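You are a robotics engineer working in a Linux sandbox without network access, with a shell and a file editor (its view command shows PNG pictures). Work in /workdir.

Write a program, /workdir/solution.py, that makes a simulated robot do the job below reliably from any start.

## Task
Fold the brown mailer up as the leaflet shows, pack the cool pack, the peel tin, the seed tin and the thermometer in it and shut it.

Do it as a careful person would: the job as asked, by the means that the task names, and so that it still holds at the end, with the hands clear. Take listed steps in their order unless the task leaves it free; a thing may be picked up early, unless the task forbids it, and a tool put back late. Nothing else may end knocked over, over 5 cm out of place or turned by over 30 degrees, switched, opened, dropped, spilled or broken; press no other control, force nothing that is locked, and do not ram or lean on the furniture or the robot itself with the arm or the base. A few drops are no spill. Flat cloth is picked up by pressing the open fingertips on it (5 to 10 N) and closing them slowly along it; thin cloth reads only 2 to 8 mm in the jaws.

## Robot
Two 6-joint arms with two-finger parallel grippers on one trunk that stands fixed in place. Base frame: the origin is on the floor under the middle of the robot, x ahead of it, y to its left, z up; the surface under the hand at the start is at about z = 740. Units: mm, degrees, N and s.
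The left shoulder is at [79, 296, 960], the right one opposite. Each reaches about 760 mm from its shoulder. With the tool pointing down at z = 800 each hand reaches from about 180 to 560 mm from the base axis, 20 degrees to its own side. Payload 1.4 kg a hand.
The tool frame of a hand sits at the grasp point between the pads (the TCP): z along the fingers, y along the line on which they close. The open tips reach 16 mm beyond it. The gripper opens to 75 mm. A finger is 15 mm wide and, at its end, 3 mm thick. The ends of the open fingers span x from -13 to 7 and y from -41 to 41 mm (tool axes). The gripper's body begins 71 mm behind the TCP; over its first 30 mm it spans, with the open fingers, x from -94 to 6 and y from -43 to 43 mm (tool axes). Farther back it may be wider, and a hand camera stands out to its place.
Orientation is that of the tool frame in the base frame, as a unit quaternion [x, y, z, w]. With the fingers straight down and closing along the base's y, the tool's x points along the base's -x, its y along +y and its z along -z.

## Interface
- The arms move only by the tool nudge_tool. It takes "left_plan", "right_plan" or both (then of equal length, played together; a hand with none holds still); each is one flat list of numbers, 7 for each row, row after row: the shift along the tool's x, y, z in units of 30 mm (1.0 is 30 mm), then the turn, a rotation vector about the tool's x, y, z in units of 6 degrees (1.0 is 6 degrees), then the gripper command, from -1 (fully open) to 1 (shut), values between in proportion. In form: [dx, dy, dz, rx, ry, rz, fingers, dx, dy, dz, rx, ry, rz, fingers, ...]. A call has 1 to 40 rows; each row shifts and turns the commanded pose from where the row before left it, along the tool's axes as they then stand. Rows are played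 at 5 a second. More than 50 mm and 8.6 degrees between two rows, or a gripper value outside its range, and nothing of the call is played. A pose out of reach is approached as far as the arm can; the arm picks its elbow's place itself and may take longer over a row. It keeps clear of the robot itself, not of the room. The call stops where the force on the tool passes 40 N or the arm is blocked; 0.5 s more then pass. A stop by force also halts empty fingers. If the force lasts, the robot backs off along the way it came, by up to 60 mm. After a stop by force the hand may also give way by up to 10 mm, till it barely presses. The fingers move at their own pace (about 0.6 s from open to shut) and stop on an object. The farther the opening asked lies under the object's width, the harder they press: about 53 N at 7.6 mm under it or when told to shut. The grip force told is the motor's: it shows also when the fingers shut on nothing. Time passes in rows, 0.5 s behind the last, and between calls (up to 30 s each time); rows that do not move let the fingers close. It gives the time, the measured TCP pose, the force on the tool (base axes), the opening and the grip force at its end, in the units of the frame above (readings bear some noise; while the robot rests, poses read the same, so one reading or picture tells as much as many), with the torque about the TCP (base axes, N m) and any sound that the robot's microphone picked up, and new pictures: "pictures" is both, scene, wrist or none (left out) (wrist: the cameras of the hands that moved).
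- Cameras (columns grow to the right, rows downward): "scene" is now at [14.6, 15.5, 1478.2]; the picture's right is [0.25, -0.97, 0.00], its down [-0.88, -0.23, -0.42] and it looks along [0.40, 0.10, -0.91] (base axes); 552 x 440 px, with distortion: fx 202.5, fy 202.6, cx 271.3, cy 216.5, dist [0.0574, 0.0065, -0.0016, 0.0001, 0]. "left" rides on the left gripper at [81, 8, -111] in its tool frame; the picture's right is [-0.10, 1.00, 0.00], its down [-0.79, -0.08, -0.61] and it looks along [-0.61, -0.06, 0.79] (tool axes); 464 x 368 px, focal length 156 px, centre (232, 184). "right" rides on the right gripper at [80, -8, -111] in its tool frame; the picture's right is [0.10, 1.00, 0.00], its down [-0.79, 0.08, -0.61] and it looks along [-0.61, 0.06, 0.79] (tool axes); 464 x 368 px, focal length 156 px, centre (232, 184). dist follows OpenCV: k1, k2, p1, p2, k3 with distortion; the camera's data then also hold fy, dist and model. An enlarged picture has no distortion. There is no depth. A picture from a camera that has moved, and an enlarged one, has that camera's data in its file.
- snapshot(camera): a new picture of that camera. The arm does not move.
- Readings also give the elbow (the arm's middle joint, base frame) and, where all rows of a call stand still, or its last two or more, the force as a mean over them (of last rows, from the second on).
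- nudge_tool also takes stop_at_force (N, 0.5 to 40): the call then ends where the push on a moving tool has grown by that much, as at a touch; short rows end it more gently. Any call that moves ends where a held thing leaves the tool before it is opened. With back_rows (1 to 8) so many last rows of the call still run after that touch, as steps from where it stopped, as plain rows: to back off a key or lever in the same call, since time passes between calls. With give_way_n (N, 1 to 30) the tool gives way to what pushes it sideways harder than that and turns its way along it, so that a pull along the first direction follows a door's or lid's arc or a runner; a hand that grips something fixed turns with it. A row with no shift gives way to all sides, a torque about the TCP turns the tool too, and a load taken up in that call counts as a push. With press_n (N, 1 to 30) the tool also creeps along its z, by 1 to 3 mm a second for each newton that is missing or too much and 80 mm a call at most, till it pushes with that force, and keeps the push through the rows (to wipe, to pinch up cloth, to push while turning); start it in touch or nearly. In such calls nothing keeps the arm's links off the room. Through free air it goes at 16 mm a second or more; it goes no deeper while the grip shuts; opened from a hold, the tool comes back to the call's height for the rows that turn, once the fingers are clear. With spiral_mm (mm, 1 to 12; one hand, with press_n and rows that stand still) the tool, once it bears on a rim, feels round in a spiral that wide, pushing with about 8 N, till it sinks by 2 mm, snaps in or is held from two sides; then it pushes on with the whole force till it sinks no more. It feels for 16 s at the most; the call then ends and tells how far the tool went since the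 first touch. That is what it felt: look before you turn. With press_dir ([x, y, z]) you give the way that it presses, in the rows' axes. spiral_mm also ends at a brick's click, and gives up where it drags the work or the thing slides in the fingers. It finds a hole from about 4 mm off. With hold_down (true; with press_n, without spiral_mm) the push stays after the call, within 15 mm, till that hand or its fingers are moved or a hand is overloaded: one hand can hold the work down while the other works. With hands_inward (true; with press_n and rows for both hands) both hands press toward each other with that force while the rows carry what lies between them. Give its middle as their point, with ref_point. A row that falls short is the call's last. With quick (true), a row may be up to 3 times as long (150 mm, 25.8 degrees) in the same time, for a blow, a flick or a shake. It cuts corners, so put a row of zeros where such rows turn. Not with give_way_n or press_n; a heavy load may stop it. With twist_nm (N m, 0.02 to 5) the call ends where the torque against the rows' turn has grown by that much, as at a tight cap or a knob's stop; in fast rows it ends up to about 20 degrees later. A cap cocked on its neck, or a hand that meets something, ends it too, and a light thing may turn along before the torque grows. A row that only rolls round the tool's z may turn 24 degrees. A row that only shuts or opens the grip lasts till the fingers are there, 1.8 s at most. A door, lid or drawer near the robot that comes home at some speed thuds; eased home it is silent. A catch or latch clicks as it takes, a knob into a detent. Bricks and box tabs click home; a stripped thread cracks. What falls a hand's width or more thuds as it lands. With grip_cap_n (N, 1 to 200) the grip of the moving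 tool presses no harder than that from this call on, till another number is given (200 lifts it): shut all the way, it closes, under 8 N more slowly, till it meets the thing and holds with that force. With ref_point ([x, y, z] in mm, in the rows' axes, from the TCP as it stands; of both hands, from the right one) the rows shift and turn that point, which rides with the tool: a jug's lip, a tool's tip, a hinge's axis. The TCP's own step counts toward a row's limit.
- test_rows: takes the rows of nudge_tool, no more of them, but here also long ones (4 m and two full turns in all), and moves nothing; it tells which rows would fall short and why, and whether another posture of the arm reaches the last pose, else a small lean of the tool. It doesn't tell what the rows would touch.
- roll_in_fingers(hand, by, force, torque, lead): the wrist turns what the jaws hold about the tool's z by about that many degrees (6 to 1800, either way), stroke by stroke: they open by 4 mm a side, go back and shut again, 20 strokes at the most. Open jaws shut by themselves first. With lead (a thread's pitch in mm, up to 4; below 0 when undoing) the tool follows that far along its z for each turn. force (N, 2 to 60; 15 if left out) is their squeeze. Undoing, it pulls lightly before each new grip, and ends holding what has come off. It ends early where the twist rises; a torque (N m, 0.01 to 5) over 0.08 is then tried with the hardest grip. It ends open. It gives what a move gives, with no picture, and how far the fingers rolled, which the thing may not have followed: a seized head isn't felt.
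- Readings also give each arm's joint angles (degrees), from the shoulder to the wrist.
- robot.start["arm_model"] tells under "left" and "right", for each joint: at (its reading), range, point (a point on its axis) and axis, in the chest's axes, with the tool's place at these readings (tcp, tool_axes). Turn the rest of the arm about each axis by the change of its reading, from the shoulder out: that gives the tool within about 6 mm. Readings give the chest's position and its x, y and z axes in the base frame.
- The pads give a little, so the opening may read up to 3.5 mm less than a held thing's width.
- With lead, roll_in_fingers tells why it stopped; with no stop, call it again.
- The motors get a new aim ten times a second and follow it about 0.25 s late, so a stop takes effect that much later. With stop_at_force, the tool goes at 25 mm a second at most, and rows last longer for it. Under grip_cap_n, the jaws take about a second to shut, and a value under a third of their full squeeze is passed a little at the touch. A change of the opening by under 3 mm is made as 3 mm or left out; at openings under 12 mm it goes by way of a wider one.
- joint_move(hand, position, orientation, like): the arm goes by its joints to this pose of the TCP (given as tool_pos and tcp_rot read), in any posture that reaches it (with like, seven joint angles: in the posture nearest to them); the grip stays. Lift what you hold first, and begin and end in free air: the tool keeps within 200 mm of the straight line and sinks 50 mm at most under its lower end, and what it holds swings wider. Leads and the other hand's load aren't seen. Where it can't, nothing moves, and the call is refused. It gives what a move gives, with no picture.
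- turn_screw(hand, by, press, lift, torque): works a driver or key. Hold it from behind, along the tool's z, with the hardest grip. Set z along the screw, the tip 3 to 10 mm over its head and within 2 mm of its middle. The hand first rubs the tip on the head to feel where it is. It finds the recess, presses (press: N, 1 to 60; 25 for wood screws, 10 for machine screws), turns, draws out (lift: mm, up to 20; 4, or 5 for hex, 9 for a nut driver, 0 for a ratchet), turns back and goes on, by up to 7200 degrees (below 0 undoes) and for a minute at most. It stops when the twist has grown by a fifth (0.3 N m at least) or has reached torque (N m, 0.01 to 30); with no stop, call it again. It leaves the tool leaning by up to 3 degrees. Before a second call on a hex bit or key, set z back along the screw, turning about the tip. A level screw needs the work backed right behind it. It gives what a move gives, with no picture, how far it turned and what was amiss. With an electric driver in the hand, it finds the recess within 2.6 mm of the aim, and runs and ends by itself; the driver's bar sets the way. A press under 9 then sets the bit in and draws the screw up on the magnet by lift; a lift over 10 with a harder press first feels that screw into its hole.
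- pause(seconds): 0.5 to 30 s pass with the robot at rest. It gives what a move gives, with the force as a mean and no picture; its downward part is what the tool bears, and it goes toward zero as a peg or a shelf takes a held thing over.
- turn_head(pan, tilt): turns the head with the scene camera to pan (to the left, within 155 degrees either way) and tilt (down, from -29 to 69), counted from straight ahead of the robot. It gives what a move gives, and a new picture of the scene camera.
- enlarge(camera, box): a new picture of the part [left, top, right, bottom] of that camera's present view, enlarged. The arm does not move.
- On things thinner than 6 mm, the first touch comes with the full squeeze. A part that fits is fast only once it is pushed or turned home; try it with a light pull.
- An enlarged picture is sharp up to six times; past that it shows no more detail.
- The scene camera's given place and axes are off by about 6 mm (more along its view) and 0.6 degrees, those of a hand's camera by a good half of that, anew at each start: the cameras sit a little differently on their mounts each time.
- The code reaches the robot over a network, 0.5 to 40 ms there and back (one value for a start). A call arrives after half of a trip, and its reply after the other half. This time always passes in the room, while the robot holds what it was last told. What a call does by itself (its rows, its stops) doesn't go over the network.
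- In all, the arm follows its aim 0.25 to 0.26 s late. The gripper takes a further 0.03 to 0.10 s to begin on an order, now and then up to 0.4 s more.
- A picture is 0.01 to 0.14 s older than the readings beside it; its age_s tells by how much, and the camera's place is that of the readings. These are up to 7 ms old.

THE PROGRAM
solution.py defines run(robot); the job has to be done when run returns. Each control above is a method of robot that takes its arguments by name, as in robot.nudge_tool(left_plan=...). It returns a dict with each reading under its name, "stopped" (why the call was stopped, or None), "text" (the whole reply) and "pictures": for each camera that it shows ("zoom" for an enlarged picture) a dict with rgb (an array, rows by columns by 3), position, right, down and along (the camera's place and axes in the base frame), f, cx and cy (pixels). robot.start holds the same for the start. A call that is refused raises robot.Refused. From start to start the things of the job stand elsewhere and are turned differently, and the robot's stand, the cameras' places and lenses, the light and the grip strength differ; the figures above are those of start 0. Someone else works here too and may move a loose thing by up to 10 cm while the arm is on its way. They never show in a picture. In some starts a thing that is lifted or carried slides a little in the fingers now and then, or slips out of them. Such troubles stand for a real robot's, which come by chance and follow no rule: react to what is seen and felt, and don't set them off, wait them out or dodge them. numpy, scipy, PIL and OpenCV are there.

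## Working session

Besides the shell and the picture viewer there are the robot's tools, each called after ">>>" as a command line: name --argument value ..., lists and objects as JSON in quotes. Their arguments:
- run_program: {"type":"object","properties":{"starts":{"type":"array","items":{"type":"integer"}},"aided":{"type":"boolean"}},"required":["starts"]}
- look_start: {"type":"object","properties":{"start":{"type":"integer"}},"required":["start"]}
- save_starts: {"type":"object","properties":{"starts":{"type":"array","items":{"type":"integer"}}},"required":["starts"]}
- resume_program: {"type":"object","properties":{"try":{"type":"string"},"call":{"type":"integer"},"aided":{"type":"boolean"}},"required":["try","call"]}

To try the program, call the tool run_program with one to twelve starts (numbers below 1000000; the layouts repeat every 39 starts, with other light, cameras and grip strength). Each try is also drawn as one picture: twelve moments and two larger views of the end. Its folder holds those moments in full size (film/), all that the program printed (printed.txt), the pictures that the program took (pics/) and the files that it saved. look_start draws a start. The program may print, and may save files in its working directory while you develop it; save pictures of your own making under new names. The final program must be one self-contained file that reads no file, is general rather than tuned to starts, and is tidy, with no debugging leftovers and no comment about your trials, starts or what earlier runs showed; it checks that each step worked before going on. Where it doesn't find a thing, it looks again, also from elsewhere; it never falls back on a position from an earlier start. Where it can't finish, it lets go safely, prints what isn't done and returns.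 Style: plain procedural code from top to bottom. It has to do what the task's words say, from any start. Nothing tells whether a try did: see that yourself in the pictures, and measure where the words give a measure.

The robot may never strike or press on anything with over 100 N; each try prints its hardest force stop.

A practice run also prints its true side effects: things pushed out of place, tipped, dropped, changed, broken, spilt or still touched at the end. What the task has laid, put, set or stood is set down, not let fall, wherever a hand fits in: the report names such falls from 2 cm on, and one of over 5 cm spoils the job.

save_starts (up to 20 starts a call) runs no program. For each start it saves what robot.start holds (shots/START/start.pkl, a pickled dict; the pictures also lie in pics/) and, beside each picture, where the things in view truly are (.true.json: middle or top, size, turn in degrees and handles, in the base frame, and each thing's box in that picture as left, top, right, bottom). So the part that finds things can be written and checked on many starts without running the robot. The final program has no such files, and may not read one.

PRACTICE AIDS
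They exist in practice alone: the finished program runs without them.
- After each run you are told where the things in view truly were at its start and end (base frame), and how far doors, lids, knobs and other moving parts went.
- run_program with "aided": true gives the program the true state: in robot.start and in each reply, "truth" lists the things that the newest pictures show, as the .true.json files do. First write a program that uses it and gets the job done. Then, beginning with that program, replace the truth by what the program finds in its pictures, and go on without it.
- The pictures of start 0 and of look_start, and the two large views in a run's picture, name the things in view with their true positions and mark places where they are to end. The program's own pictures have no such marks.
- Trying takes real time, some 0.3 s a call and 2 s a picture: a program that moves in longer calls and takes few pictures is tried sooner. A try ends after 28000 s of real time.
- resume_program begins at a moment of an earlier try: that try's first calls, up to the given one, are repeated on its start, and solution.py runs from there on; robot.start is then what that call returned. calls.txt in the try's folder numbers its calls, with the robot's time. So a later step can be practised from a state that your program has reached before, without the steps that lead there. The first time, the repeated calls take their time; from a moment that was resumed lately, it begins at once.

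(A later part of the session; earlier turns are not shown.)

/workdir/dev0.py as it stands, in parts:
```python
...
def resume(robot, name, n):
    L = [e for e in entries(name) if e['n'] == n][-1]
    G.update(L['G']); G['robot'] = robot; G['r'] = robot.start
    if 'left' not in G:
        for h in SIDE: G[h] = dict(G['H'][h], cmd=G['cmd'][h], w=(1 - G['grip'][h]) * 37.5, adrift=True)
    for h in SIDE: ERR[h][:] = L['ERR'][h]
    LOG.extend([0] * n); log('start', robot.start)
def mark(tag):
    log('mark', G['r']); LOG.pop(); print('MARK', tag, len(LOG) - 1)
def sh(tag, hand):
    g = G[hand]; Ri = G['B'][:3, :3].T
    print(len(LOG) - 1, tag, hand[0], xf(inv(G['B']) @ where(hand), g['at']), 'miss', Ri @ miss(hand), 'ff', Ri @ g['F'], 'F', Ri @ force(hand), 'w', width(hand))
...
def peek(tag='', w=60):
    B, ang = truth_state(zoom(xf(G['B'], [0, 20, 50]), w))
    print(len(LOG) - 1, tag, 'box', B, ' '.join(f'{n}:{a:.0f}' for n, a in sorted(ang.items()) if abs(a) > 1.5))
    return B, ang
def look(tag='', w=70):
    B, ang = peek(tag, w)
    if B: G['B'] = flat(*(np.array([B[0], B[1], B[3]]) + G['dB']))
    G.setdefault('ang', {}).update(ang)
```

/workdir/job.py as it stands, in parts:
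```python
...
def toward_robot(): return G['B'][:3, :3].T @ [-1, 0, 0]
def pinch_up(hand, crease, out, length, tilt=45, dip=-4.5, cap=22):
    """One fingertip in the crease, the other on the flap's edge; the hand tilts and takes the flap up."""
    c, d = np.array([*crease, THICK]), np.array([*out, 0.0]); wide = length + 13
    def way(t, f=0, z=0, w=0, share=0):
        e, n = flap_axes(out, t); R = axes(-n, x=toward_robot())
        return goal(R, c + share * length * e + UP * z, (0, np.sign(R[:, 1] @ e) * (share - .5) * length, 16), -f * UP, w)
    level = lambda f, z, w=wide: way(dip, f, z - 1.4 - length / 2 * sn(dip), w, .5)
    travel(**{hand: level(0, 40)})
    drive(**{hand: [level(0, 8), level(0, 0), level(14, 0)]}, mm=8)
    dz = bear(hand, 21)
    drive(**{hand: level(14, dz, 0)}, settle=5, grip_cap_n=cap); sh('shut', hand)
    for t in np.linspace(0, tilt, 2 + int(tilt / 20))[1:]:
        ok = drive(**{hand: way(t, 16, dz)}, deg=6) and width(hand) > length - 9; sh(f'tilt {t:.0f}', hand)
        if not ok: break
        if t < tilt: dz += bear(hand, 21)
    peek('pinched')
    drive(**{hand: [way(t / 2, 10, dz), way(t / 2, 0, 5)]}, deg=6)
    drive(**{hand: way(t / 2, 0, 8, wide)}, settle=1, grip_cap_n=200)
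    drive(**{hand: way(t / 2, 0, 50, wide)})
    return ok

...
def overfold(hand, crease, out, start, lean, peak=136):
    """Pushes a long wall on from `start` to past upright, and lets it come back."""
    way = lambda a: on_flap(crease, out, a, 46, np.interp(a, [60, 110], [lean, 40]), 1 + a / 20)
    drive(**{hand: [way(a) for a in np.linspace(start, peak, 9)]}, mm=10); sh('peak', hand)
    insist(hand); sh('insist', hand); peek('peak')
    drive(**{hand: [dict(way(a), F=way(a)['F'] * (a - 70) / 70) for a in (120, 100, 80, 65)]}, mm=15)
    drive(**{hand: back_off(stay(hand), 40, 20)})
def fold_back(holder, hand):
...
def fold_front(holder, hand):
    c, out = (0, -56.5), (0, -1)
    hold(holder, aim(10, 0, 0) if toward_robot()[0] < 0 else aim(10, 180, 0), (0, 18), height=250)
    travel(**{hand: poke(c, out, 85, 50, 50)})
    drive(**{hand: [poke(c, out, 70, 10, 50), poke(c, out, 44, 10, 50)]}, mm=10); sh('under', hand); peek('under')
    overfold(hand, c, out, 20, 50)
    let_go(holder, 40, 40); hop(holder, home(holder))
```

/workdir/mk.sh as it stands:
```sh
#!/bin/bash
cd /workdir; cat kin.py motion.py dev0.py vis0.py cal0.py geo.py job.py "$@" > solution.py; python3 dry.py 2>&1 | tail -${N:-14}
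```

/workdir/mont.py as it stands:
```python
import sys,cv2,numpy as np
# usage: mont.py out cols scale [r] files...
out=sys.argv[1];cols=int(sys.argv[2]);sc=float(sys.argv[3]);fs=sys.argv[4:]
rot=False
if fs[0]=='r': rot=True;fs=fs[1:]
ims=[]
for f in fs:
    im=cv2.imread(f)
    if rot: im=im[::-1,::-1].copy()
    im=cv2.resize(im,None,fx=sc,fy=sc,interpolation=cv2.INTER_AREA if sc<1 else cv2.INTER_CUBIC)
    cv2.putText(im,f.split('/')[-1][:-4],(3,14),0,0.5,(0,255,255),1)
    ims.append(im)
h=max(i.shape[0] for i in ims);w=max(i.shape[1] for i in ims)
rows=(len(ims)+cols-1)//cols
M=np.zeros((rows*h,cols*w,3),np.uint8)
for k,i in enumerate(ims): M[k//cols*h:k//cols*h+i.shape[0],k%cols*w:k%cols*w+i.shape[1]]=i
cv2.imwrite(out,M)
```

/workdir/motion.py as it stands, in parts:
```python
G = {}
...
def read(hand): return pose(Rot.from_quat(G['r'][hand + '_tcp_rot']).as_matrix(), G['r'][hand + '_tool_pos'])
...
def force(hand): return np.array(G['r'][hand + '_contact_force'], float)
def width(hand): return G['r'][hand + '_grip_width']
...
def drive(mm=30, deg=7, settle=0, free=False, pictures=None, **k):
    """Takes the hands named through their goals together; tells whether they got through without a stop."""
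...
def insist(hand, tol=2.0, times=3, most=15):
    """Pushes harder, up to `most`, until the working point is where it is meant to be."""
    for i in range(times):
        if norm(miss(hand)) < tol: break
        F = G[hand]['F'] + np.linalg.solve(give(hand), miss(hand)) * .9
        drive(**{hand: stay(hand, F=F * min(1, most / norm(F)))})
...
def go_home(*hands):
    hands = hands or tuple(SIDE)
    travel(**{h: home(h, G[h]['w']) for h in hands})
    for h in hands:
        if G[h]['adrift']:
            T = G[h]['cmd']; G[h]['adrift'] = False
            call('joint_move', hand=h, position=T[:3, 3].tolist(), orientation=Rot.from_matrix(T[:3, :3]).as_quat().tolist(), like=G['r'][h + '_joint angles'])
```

```bash
cd /workdir
python3 - <<'EOF'
s=open('job.py').read()
s=s.replace("tilt=45, dip=-4.5","tilt=45, dip=-1.5")
s=s.replace("    insist(hand); sh('insist', hand); peek('peak')\n","    insist(hand, 4, 2); peek('peak')\n")
open('job.py','w').write(s)
EOF
cat > e6.py <<'EOF'
def run(robot):
    resume(robot,'031',57)
    pinch_up('left',(0,224),(0,1),52.5);go_home('left');look();mark('tuck')
    fold_back('right','left');G['ang'].update(back=74,lid=8,tuck=15);go_home();look();mark('back')
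    pinch_up('right',(-30,-56.5),(0,-1),58);go_home('right');look();mark('front pinched')
    fold_front('left','right');G['ang'].update(front=74);go_home();look();mark('front')
EOF
./mk.sh e6.py
```

```text
!! 72 {'rightlow': (-5, 'body')}
!! 84 {'rightlow': (3, 'body')}
dry run ok, calls 114
```

>>> resume_program --try "031_start24" --call 57 --aided true

```text
start 24: the program ran to its end; ended at 198 s after 60 calls; force stops 0; side effects: none; picture: runs/033_start24/film.png
truly, at the start (base frame, mm): brown mailer middle [415.0, -8.0, 741.0], turned -72.0 degrees; cool pack middle [483.0, 480.0, 749.0], turned -146.0 degrees; brown mailer inside top [419.0, -6.0, 743.0], turned -72.0 degrees; peel tin middle [507.0, 230.0, 749.0], turned -20.0 degrees; seed tin middle [605.0, -152.0, 749.0], turned -138.0 degrees; thermometer middle [508.0, -346.0, 748.0], turned -20.0 degrees; brown mailer right front ear middle [372.0, -143.0, 741.0], turned to -0.0 degrees (shut 90.0, open 0.0); brown mailer left inner wall middle [357.0, 170.0, 741.0], turned to 0.0 degrees (shut 90.0, open 0.0); brown mailer right inner wall middle [474.0, -185.0, 741.0], turned to 0.0 degrees (shut 90.0, open 0.0); brown mailer right wall top middle [464.0, -155.0, 741.0], turned to 0.0 degrees (shut 90.0, open 0.0); brown mailer left wall top middle [367.0, 139.0, 741.0], turned to 0.0 degrees (shut 90.0, open 0.0); brown mailer right outer wall middle [454.0, -124.0, 741.0], turned to -0.0 degrees (shut 90.0, open 0.0)
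truly, at the end (base frame, mm): brown mailer middle [346.0, -78.0, 741.0], turned 1.0 degrees; cool pack middle [483.0, 480.0, 749.0], turned -146.0 degrees; brown mailer inside top [346.0, -74.0, 743.0], turned 1.0 degrees; peel tin middle [488.0, 257.0, 749.0], turned -55.0 degrees; seed tin middle [605.0, -152.0, 749.0], turned -138.0 degrees; thermometer middle [508.0, -346.0, 748.0], turned -20.0 degrees; brown mailer front wall middle [347.0, -164.0, 743.0], turned to 2.0 degrees (shut 90.0, open 0.0); brown mailer left front ear middle [232.0, -164.0, 742.0], turned to -0.0 degrees (shut 90.0, open 0.0); brown mailer right front ear middle [462.0, -161.0, 743.0], turned to 0.4 degrees (shut 90.0, open 0.0); brown mailer left outer wall middle [224.0, -79.0, 741.0], turned to -0.3 degrees (shut 90.0, open 0.0); brown mailer left wall top middle [191.0, -80.0, 741.0], turned to -0.2 degrees (shut 90.0, open 0.0); brown mailer tuck flap middle [345.0, 15.0, 923.0], turned to 21.2 degrees (shut 90.0, open 0.0); brown mailer left lid wing middle [242.0, 15.0, 845.0], turned to 0.7 degrees (shut 90.0, open 0.0); brown mailer lid middle [345.0, 16.0, 844.0], turned to 28.8 degrees (shut 90.0, open 0.0); brown mailer left inner wall middle [160.0, -80.0, 741.0], turned to 0.1 degrees (shut 90.0, open 0.0); brown mailer right outer wall middle [469.0, -77.0, 742.0], turned to 0.1 degrees (shut 90.0, open 0.0)
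truly, parts that move: brown mailer right front ear turns from 90 (shut) to 0 (open) degrees: -0 at the start, -0 to 0.4 on the way, 0.4 at the end; brown mailer left inner wall turns from 90 (shut) to 0 (open) degrees: 0 at the start, 0 to 0.2 on the way, 0.1 at the end; brown mailer right inner wall turns from 90 (shut) to 0 (open) degrees: 0 at the start, 0 to 0 on the way, 0 at the end; brown mailer right wall top turns from 90 (shut) to 0 (open) degrees: 0 at the start, 0 to 0.1 on the way, 0 at the end; brown mailer left wall top turns from 90 (shut) to 0 (open) degrees: 0 at the start, -0.2 to 0 on the way, -0.2 at the end; brown mailer right outer wall turns from 90 (shut) to 0 (open) degrees: -0 at the start, -0 to 0.4 on the way, 0.1 at the end; brown mailer tuck flap turns from 90 (shut) to 0 (open) degrees: 0.4 at the start, 0.4 to 49.9 on the way, 21.2 at the end; brown mailer front wall turns from 90 (shut) to 0 (open) degrees: 0 at the start, 0 to 2 on the way, 2 at the end
61 shut l [ -2.9 251.2  -0.4] miss [ 2.9 -0.9  0.1] ff [  0.   0. -14.] F [ 3.2  3.4 22. ] w 57.2
62 tilt 15 l [ -4.6 227.5   1.5] miss [ 4.6 -3.5 -0.4] ff [  0.   0. -16.] F [ 1.   0.6 18.4] w 48.6
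63 tilt 30 l [ -4.6 226.4   1.7] miss [ 4.6 -2.4 -0.6] ff [  0.   0. -16.] F [-0.9  2.4 14.8] w 47.6
65 tilt 45 l [ -4.8 226.7   1.9] miss [ 4.8 -2.7 -3.6] ff [  0.   0. -16.] F [-1.  -1.3 14.7] w 45.5
66 pinched box (336.0, -56.0, 742.0, -3.0, 0) tuck:50
71  box (345.0, -59.0, 742.0, 0.0, 0) tuck:22
MARK tuck 71
76 hold r [ -3.5 -18.7  -2.6] miss [ 3.5 -1.3 -2.8] ff [  0.   0. -16.] F [-1.1 -4.9 17.3] w 0.0
78 under l [ -0.  258.5   9.8] miss [0.  0.  0.2] ff [0. 0. 0.] F [ 3.   2.8 -3.6] w 0.0
79 under box (345.0, -59.0, 741.0, 0.0, 0) tuck:23
81 up box (345.0, -59.0, 741.0, 0.0, 0) back:33 lid:14 tuck:30
82 down l [-5.1 99.4 37.3] miss [ 5.1 -3.9  5.7] ff [ 0. -2.  1.] F [-3.3  6.7  2.2] w 0.0
83 down box (345.0, -59.0, 741.0, 0.0, 0) back:39 lid:33 tuck:22
84 peak l [-2.3 25.3 31.2] miss [ 2.3 -0.9  3.2] ff [ 0.  -5.4 -5.6] F [-1.4  6.4  6.6] w 0.0
85 peak box (346.0, -70.0, 741.0, 0.0, 0) back:122 lid:29 tuck:21
90  box (346.0, -70.0, 741.0, 0.0, 0) lid:29 tuck:21
MARK back 90
94 shut r [-34.1 -85.3   0. ] miss [ 4.1 -0.2 -0.5] ff [  0.   0. -14.] F [ 0.9 -4.3 22.6] w 62.9
95 tilt 15 r [-33.8 -56.5   0.4] miss [3.8 0.  0.5] ff [  0.   0. -16.] F [ 1.7  1.9 15. ] w 46.3
96 pinched box (346.0, -71.0, 742.0, 0.0, 0) back:57 front:2 lid:29
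101  box (346.0, -78.0, 741.0, 1.0, 0) front:2 lid:29 tuck:21
MARK front pinched 101
105 hold l [-1.6 19.6  1. ] miss [ 1.6 -1.6  1.8] ff [  0.   0. -16.] F [ 1.8 -1.4 21.9] w 0.0
107 under r [  -0.5 -100.6    9.7] miss [0.5 0.1 0.3] ff [0. 0. 0.] F [ 3.7 -1.9 -3.5] w 0.0
108 under box (346.0, -78.0, 741.0, 1.0, 0) back:56 front:2 lid:29
109 peak r [ -1.  -22.9  32.5] miss [ 1.  -1.5  1.8] ff [-0.   5.4 -5.6] F [ 0.4 -1.2  2.8] w 0.0
110 peak box (346.0, -78.0, 741.0, 1.0, 0) back:56 front:2 lid:29
117  box (346.0, -78.0, 741.0, 1.0, 0) front:2 lid:29 tuck:21
MARK front 117
```

```bash
cd /workdir/runs/033_start24 && python3 ../../mont.py ../../tmp/m.png 3 0.8 L079_zoom.png L081_zoom.png L083_zoom.png L085_zoom.png L090_zoom.png L096_zoom.png
```

```text
(no output)
```

View /workdir/tmp/m.png

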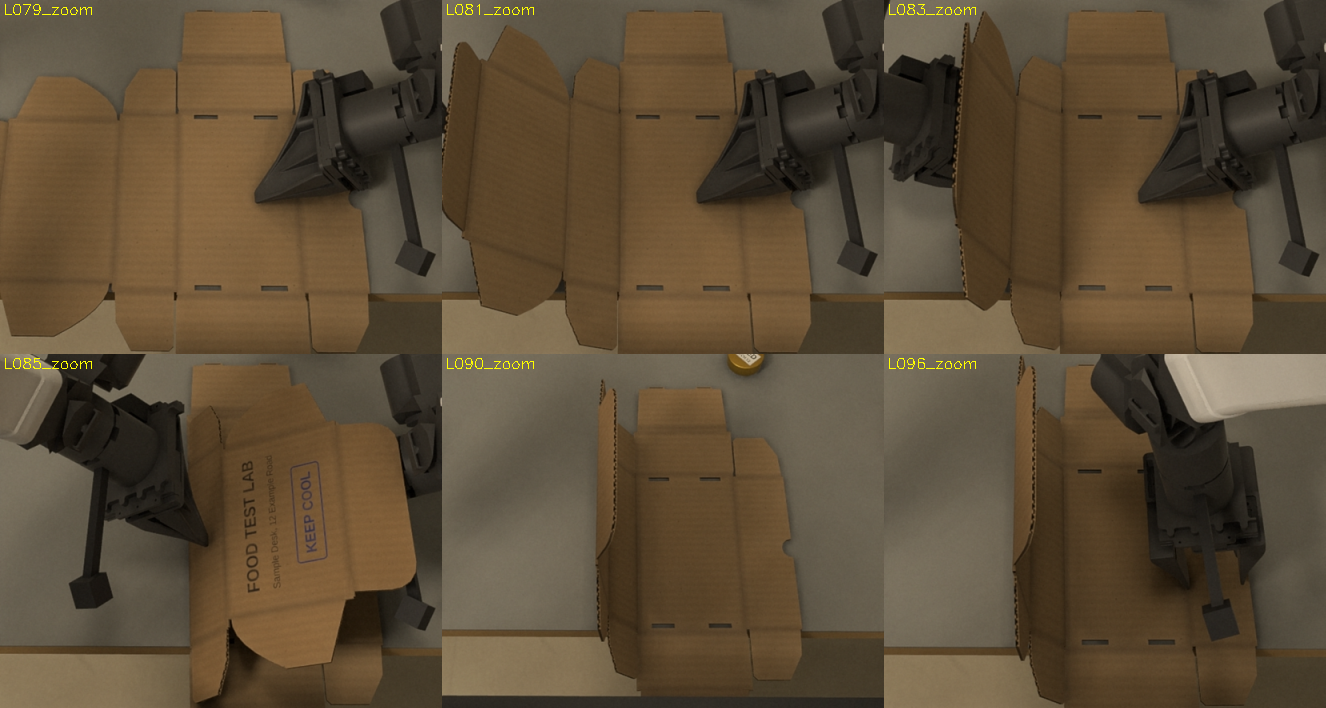

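```bash
cd /workdir && python3 - <<'EOF'
s=open('job.py').read()
s=s.replace("""    for t in np.linspace(0, tilt, 2 + int(tilt / 20))[1:]:
        ok = drive(**{hand: way(t, 16, dz)}, deg=6) and width(hand) > length - 9; sh(f'tilt {t:.0f}', hand)
""","""    for t in ([7, 13] if tilt < 15 else [7, tilt * .6, tilt]):
        ok = drive(**{hand: way(t, 16, dz)}, deg=6, grip_cap_n=cap if t < 8 else 22) and width(hand) > length - 10; print('   tilt', t, width(hand), force(hand)[2])
""")
s=s.replace("grip_cap_n=cap); sh('shut', hand)","grip_cap_n=cap); print('   shut', width(hand), force(hand)[2])")
open('job.py','w').write(s)
EOF
cat > e6.py <<'EOF'
def run(robot):
    resume(robot,'031',57)
    for dip,cap in ((-2,13),(-3.5,13),(-5,13),(-3.5,9),(-5,9),(-6.5,9)):
        print('DIP',dip,cap)
        pinch_up('left',(0,224),(0,1),52.5,10,dip,cap);look()
        pinch_up('right',(-30,-56.5),(0,-1),58,10,dip,cap);look()
EOF
./mk.sh e6.py
```

```text
dry run ok, calls 177
```

>>> resume_program --try "031_start24" --call 57 --aided true

```text
start 24: the program ran to its end; ended at 288 s after 123 calls; force stops 0; side effects: none; picture: runs/034_start24/film.png
truly, at the start (base frame, mm): brown mailer middle [415.0, -8.0, 741.0], turned -72.0 degrees; cool pack middle [483.0, 480.0, 749.0], turned -146.0 degrees; brown mailer inside top [419.0, -6.0, 743.0], turned -72.0 degrees; peel tin middle [507.0, 230.0, 749.0], turned -20.0 degrees; seed tin middle [605.0, -152.0, 749.0], turned -138.0 degrees; thermometer middle [508.0, -346.0, 748.0], turned -20.0 degrees; brown mailer right front ear middle [372.0, -143.0, 741.0], turned to -0.0 degrees (shut 90.0, open 0.0); brown mailer left inner wall middle [357.0, 170.0, 741.0], turned to 0.0 degrees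 (shut 90.0, open 0.0); brown mailer right inner wall middle [474.0, -185.0, 741.0], turned to 0.0 degrees (shut 90.0, open 0.0); brown mailer right wall top middle [464.0, -155.0, 741.0], turned to 0.0 degrees (shut 90.0, open 0.0); brown mailer left wall top middle [367.0, 139.0, 741.0], turned to 0.0 degrees (shut 90.0, open 0.0); brown mailer right outer wall middle [454.0, -124.0, 741.0], turned to -0.0 degrees (shut 90.0, open 0.0)
truly, at the end (base frame, mm): brown mailer middle [323.0, -68.0, 742.0], turned 2.0 degrees; cool pack middle [483.0, 480.0, 749.0], turned -146.0 degrees; brown mailer inside top [323.0, -64.0, 743.0], turned 2.0 degrees; peel tin middle [488.0, 257.0, 749.0], turned -55.0 degrees; seed tin middle [605.0, -152.0, 749.0], turned -138.0 degrees; thermometer middle [508.0, -346.0, 748.0], turned -20.0 degrees; brown mailer tuck flap middle [316.0, 181.0, 743.0], turned to 3.8 degrees (shut 90.0, open 0.0); brown mailer front wall middle [326.0, -153.0, 742.0], turned to 0.8 degrees (shut 90.0, open 0.0); brown mailer lid middle [318.0, 101.0, 742.0], turned to -0.2 degrees (shut 90.0, open 0.0); brown mailer left front ear middle [211.0, -156.0, 742.0], turned to -0.0 degrees (shut 90.0, open 0.0); brown mailer right lid wing middle [422.0, 105.0, 742.0], turned to 0.5 degrees (shut 90.0, open 0.0); brown mailer left outer wall middle [201.0, -72.0, 742.0], turned to -0.4 degrees (shut 90.0, open 0.0); brown mailer left lid wing middle [215.0, 99.0, 742.0], turned to 0.6 degrees (shut 90.0, open 0.0); brown mailer right front ear middle [441.0, -149.0, 742.0], turned to 0.4 degrees (shut 90.0, open 0.0); brown mailer left wall top middle [169.0, -73.0, 741.0], turned to -0.2 degrees (shut 90.0, open 0.0); brown mailer back wall middle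 [321.0, 17.0, 742.0], turned to -0.3 degrees (shut 90.0, open 0.0)
truly, parts that move: brown mailer right front ear turns from 90 (shut) to 0 (open) degrees: -0 at the start, -0 to 0.4 on the way, 0.4 at the end; brown mailer left inner wall turns from 90 (shut) to 0 (open) degrees: 0 at the start, 0 to 0 on the way, 0 at the end; brown mailer right inner wall turns from 90 (shut) to 0 (open) degrees: 0 at the start, 0 to 0 on the way, 0 at the end; brown mailer right wall top turns from 90 (shut) to 0 (open) degrees: 0 at the start, 0 to 0 on the way, 0 at the end; brown mailer left wall top turns from 90 (shut) to 0 (open) degrees: 0 at the start, -0.2 to 0 on the way, -0.2 at the end; brown mailer right outer wall turns from 90 (shut) to 0 (open) degrees: -0 at the start, -0 to 0.4 on the way, 0.1 at the end; brown mailer tuck flap turns from 90 (shut) to 0 (open) degrees: 0.4 at the start, 0.4 to 20.4 on the way, 3.8 at the end; brown mailer front wall turns from 90 (shut) to 0 (open) degrees: 0 at the start, 0 to 16.5 on the way, 0.8 at the end
DIP -2 13
   shut 60.3 16.1
   tilt 7 59.8 16.4
   tilt 13 51.5 17.4
64 pinched box (336.0, -55.0, 742.0, -3.0, 0) tuck:17
68  box (337.0, -57.0, 742.0, -2.0, 0) tuck:3
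   shut 61.6 19.9
   tilt 7 61.4 18.4
   tilt 13 47.3 14.2
74 pinched box (337.0, -59.0, 741.0, -2.0, 0) tuck:3
78  box (338.0, -66.0, 742.0, -2.0, 0) tuck:3
DIP -3.5 13
   shut 50.2 19.8
   tilt 7 49.9 19.2
   tilt 13 48.6 18.4
85 pinched box (337.0, -61.0, 742.0, -2.0, 0) tuck:17
89  box (340.0, -65.0, 742.0, -1.0, 0) tuck:4
   shut 54.6 20.2
   tilt 7 54.3 18.4
   tilt 13 54.3 16.4
95 pinched box (338.0, -69.0, 741.0, 0.0, 0) front:16 tuck:4
99  box (338.0, -65.0, 742.0, 0.0, 0) tuck:4
DIP -5 13
   shut 43.2 16.7
   tilt 7 43.2 14.1
   tilt 13 42.9 21.9
106 pinched box (335.0, -61.0, 742.0, -1.0, 0) tuck:17
110  box (336.0, -64.0, 741.0, -1.0, 0) tuck:4
   shut 46.5 20.2
   tilt 7 46.3 18.2
115 pinched box (334.0, -66.0, 741.0, 1.0, 0) front:11 tuck:4
119  box (334.0, -63.0, 741.0, 0.0, 0) front:2 tuck:4
DIP -3.5 9
   shut 50.7 18.9
   tilt 7 50.7 17.6
   tilt 13 48.4 18.6
126 pinched box (334.0, -58.0, 742.0, 0.0, 0) front:2 tuck:20
130  box (335.0, -62.0, 742.0, 1.0, 0) front:2 tuck:6
   shut 54.9 20.1
   tilt 7 54.9 20.0
   tilt 13 54.1 17.5
136 pinched box (335.0, -67.0, 741.0, 1.0, 0) front:16 tuck:6
140  box (335.0, -65.0, 742.0, 1.0, 0) front:2 tuck:6
DIP -5 9
   shut 45.5 16.5
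   tilt 7 45.5 15.8
   tilt 13 45.2 18.9
147 pinched box (332.0, -61.0, 742.0, 0.0, 0) front:2 tuck:18
151  box (334.0, -65.0, 741.0, 1.0, 0) front:2 tuck:6
   shut 46.0 23.3
   tilt 7 45.8 19.5
156 pinched box (332.0, -69.0, 741.0, 1.0, 0) front:11 tuck:6
160  box (332.0, -66.0, 742.0, 1.0, 0) front:3 tuck:6
DIP -6.5 9
   shut 40.6 15.6
   tilt 7 40.8 15.7
165 pinched box (326.0, -65.0, 742.0, 0.0, 0) front:3 tuck:10
169  box (327.0, -64.0, 742.0, 0.0, 0) front:3 tuck:4
   shut 40.3 19.2
   tilt 7 25.5 10.0
176 pinched box (323.0, -64.0, 742.0, 1.0, 0) tuck:4
180  box (323.0, -68.0, 742.0, 2.0, 0) tuck:4
```

```bash
cd /workdir && ls && cat mk.sh && cat motion.py
```

```text
__pycache__
act.py
cal0.py
dev0.py
dev1.py
dry.py
e1.py
e2.py
e3.py
e4.py
e5.py
e6.py
e7.py
e8.py
geo.py
job.py
kin.py
lib.py
mk.sh
mont.py
motion.py
old
pics
runs
shots
solution.py
start0
t1.py
t2.py
t3.py
t4.py
t5.py
t6.py
tmp
vis0.py
#!/bin/bash
cd /workdir; cat kin.py motion.py dev0.py vis0.py cal0.py geo.py job.py "$@" > solution.py; python3 dry.py 2>&1 | tail -${N:-14}
G = {}
UP = np.array([0, 0, 1.0])
DOWN = np.diag([-1.0, 1.0, -1.0])
TIP = np.array([0, 0, 16.0])
STIFF = np.array([200, 330, 250, 27, 30, 10.]) * np.pi / 180
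PLAY = np.array([.12, .3, .12, .55, .6, .55])
CORNERS = np.array([(x, y, z) for x, z in ((6, 16), (-92, -56), (-94, -101), (97, -96), (97, -130), (-80, -200), (-8, -200)) for y in (-30, 30)], float)

def sn(a): return np.sin(np.radians(a))
def cs(a): return np.cos(np.radians(a))
def xf(T, P): return np.asarray(P, float) @ T[:3, :3].T + T[:3, 3]
def shift(p): return pose(np.eye(3), p)
def inv(T): return np.linalg.inv(T)
def norm(v): return np.linalg.norm(v)
def axes(z, x=None, y=None):
    z = np.array(z, float) / norm(z)
    x = np.cross(y, z) if x is None else np.array(x, float)
    x -= z * (x @ z); x /= norm(x)
    return np.array([x, np.cross(z, x), z]).T
def aim(lean, toward, roll=0):
    """Fingers leant from straight down toward azimuth `toward`; at roll 0 the camera trails, underneath."""
    return rot(UP, toward) @ rot([0, -1, 0], lean) @ rot(UP, roll) @ DOWN
def between(A, B, t):
    rv = Rot.from_matrix(A[:3, :3].T @ B[:3, :3]).as_rotvec()
    return pose(A[:3, :3] @ Rot.from_rotvec(rv * t).as_matrix(), A[:3, 3] + t * (B[:3, 3] - A[:3, 3]))
def gap(A, B):
    return norm(A[:3, 3] - B[:3, 3]), np.degrees(Rot.from_matrix(A[:3, :3].T @ B[:3, :3]).magnitude())
def lowest(R, w=0):
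    C = np.array([(x, y, 16) for x in (-6, 6.5) for y in (-w / 2 - 3, w / 2 + 3)]); z = C @ R[2]
    return C[z < z.min() + 1.0].mean(0)
def room(hand, T):
    """How far the pose is from the arm's limits and from the robot's stand, in degrees or the like."""
    P = xf(T, CORNERS)
    return min(ik(hand, T)[1], np.maximum(P[:, 0] - 162, P[:, 2] - 885).min() / 2)

def call(name, **k):
    r = getattr(G['robot'], name)(**k)
    if 'left_tool_pos' in r: G['r'] = r
    log(name, r, args=k)
    return r
def read(hand): return pose(Rot.from_quat(G['r'][hand + '_tcp_rot']).as_matrix(), G['r'][hand + '_tool_pos'])
def where(hand): return to_true(hand, read(hand))
def force(hand): return np.array(G['r'][hand + '_contact_force'], float)
def width(hand): return G['r'][hand + '_grip_width']
def take_stock(hand):
    """The hand's aim is where it is now."""
    G[hand].update(cmd=read(hand), T=where(hand), F=np.zeros(3), q=ik(hand, read(hand))[0])
def begin(robot):
    G.update(robot=robot, r=robot.start)
    for h in SIDE:
        G[h] = dict(at=TIP, w=75, lag=np.zeros(6), adrift=True); take_stock(h)

def world(R, p, point=TIP, F=(0, 0, 0), w=0):
    """A goal: tool axes R, tool point `point` at p, pushing with F, jaws w apart."""
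    return dict(T=pose(R, np.array(p, float) - R @ point), F=np.array(F, float), at=np.array(point, float), w=w)
def moved(g, T): return dict(g, T=T @ g['T'], F=T[:3, :3] @ g['F'])
def goal(*a, **k): return moved(world(*a, **k), G['B'])
def stay(hand, **k): return dict({n: G[hand][n] for n in ('T', 'F', 'at', 'w')}, **k)
def back_off(g, mm, up=0): return dict(moved(g, shift(up * UP - mm * g['T'][:3, 2])), F=np.zeros(3))
def blend(hand, a, b, t, free):
    g = {k: a[k] + t * (b[k] - a[k]) for k in ('F', 'at', 'w')}
    if free and t < 1:
        qa, qb = ik(hand, a['T'])[0], ik(hand, b['T'])[0]
        return dict(g, T=fk(hand, qa + t * (qb - qa)), w=b['w'])
    return dict(g, T=between(a['T'] @ shift(a['at']), b['T'] @ shift(b['at']), t) @ shift(-g['at']))
def command(hand, g):
    """The pose to ask for, allowing for the joints' errors, softness and friction."""
    H = G[hand]; q = ik(hand, g['T'])[0]; _, P, A = fk(hand, q, True)
    tau = (np.cross((xf(g['T'], g['at']) - P) / 1e3, g['F']) * A).sum(1)
    q = q - joint_error(hand, q)
    H['lag'] = np.clip(H['lag'] + (q - H['q']) / .4, -1, 1); H['q'] = q
    return fk(hand, q + tau / STIFF + PLAY * H['lag'])
def drive(mm=30, deg=7, settle=0, free=False, pictures=None, **k):
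    """Takes the hands named through their goals together; tells whether they got through without a stop."""
    ways = {h: k.pop(h) for h in SIDE if h in k}
    ways = {h: w if isinstance(w, list) else [w] for h, w in ways.items()}
    rows = {h: [] for h in ways}; G['free'] = free
    for i in range(max(map(len, ways.values()))):
        to = {h: w[min(i, len(w) - 1)] for h, w in ways.items()}; n = 1
        for h, g in to.items():
            d, a = gap(G[h]['T'], g['T'])
            n = max(n, int(np.ceil(max(d / mm, a / deg, norm(g['F'] - G[h]['F']) / 8))))
            if room(h, g['T']) < 0: print('UNREACHABLE', len(LOG), h, g['T'][:3, 3], ik(h, g['T']), room(h, g['T']))
        for j in range(n):
            gs = {h: blend(h, G[h], g, (j + 1) / n, free) for h, g in to.items()}
            ends = {h: command(h, g) for h, g in gs.items()}
            parts = int(max(max(np.divide(gap(G[h]['cmd'], T), (48, 8.4))) for h, T in ends.items())) + 1
            for h, T in ends.items():
                D = between(np.eye(4), inv(G[h]['cmd']) @ T, 1); A = np.eye(4); G[h]['cmd'] = T
                for m in range(parts):
                    B = between(np.eye(4), D, (m + 1) / parts); E = inv(A) @ B; A = B
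                    rows[h].append([*E[:3, 3] / 30, *np.degrees(Rot.from_matrix(E[:3, :3]).as_rotvec()) / 6, np.clip(1 - gs[h]['w'] / 37.5, -1, 1)])
        for h, g in to.items(): G[h].update(g)
    for r in rows.values(): r += [[0] * 6 + r[-1][6:]] * settle
    n = max(map(len, rows.values()))
    for i in range(0, n, 40):
        plans = {h + '_plan': [float(x) for row in r[i:i + 40] for x in row] for h, r in rows.items()}
        if pictures and i + 40 >= n: plans['pictures'] = pictures
        r = call('nudge_tool', **plans, **k)
        for h in SIDE:
            if r['stopped'] or h + ' hand out of reach' in r['text']:
                take_stock(h); G[h]['adrift'] = True
        if r['stopped']: return False
    return True
def travel(**k): return drive(42, 7.5, free=True, **k)
def miss(hand): return xf(G[hand]['T'], G[hand]['at']) - xf(where(hand), G[hand]['at'])
def give(hand):
    """mm per N at the hand's working point."""
    g = G[hand]; _, P, A = fk(hand, ik(hand, g['T'])[0], True)
    J = np.cross(A, xf(g['T'], g['at']) - P)
    return J.T @ (J / (STIFF * 180 / np.pi)[:, None]) / 1e3
def insist(hand, tol=2.0, times=3, most=15):
    """Pushes harder, up to `most`, until the working point is where it is meant to be."""
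    for i in range(times):
        if norm(miss(hand)) < tol: break
        F = G[hand]['F'] + np.linalg.solve(give(hand), miss(hand)) * .9
        drive(**{hand: stay(hand, F=F * min(1, most / norm(F)))})
def bear(hand, want, tol=3.5, times=2):
    """Corrects the height of the aim until the hand presses down with `want`; returns by how much."""
    total = 0
    for i in range(times):
        e = force(hand)[2] - want
        if abs(e) < tol: break
        dz = np.clip(e / 2.2, -5, 5); total += dz
        drive(**{hand: moved(stay(hand), shift(dz * UP))})
    return total
def home(hand, w=75): return world(aim(20, -35 * SIDE[hand]), [295, 310 * SIDE[hand], 890], w=w)
def go_home(*hands):
    hands = hands or tuple(SIDE)
    travel(**{h: home(h, G[h]['w']) for h in hands})
    for h in hands:
        if G[h]['adrift']:
            T = G[h]['cmd']; G[h]['adrift'] = False
            call('joint_move', hand=h, position=T[:3, 3].tolist(), orientation=Rot.from_matrix(T[:3, :3]).as_quat().tolist(), like=G['r'][h + '_joint angles'])
```

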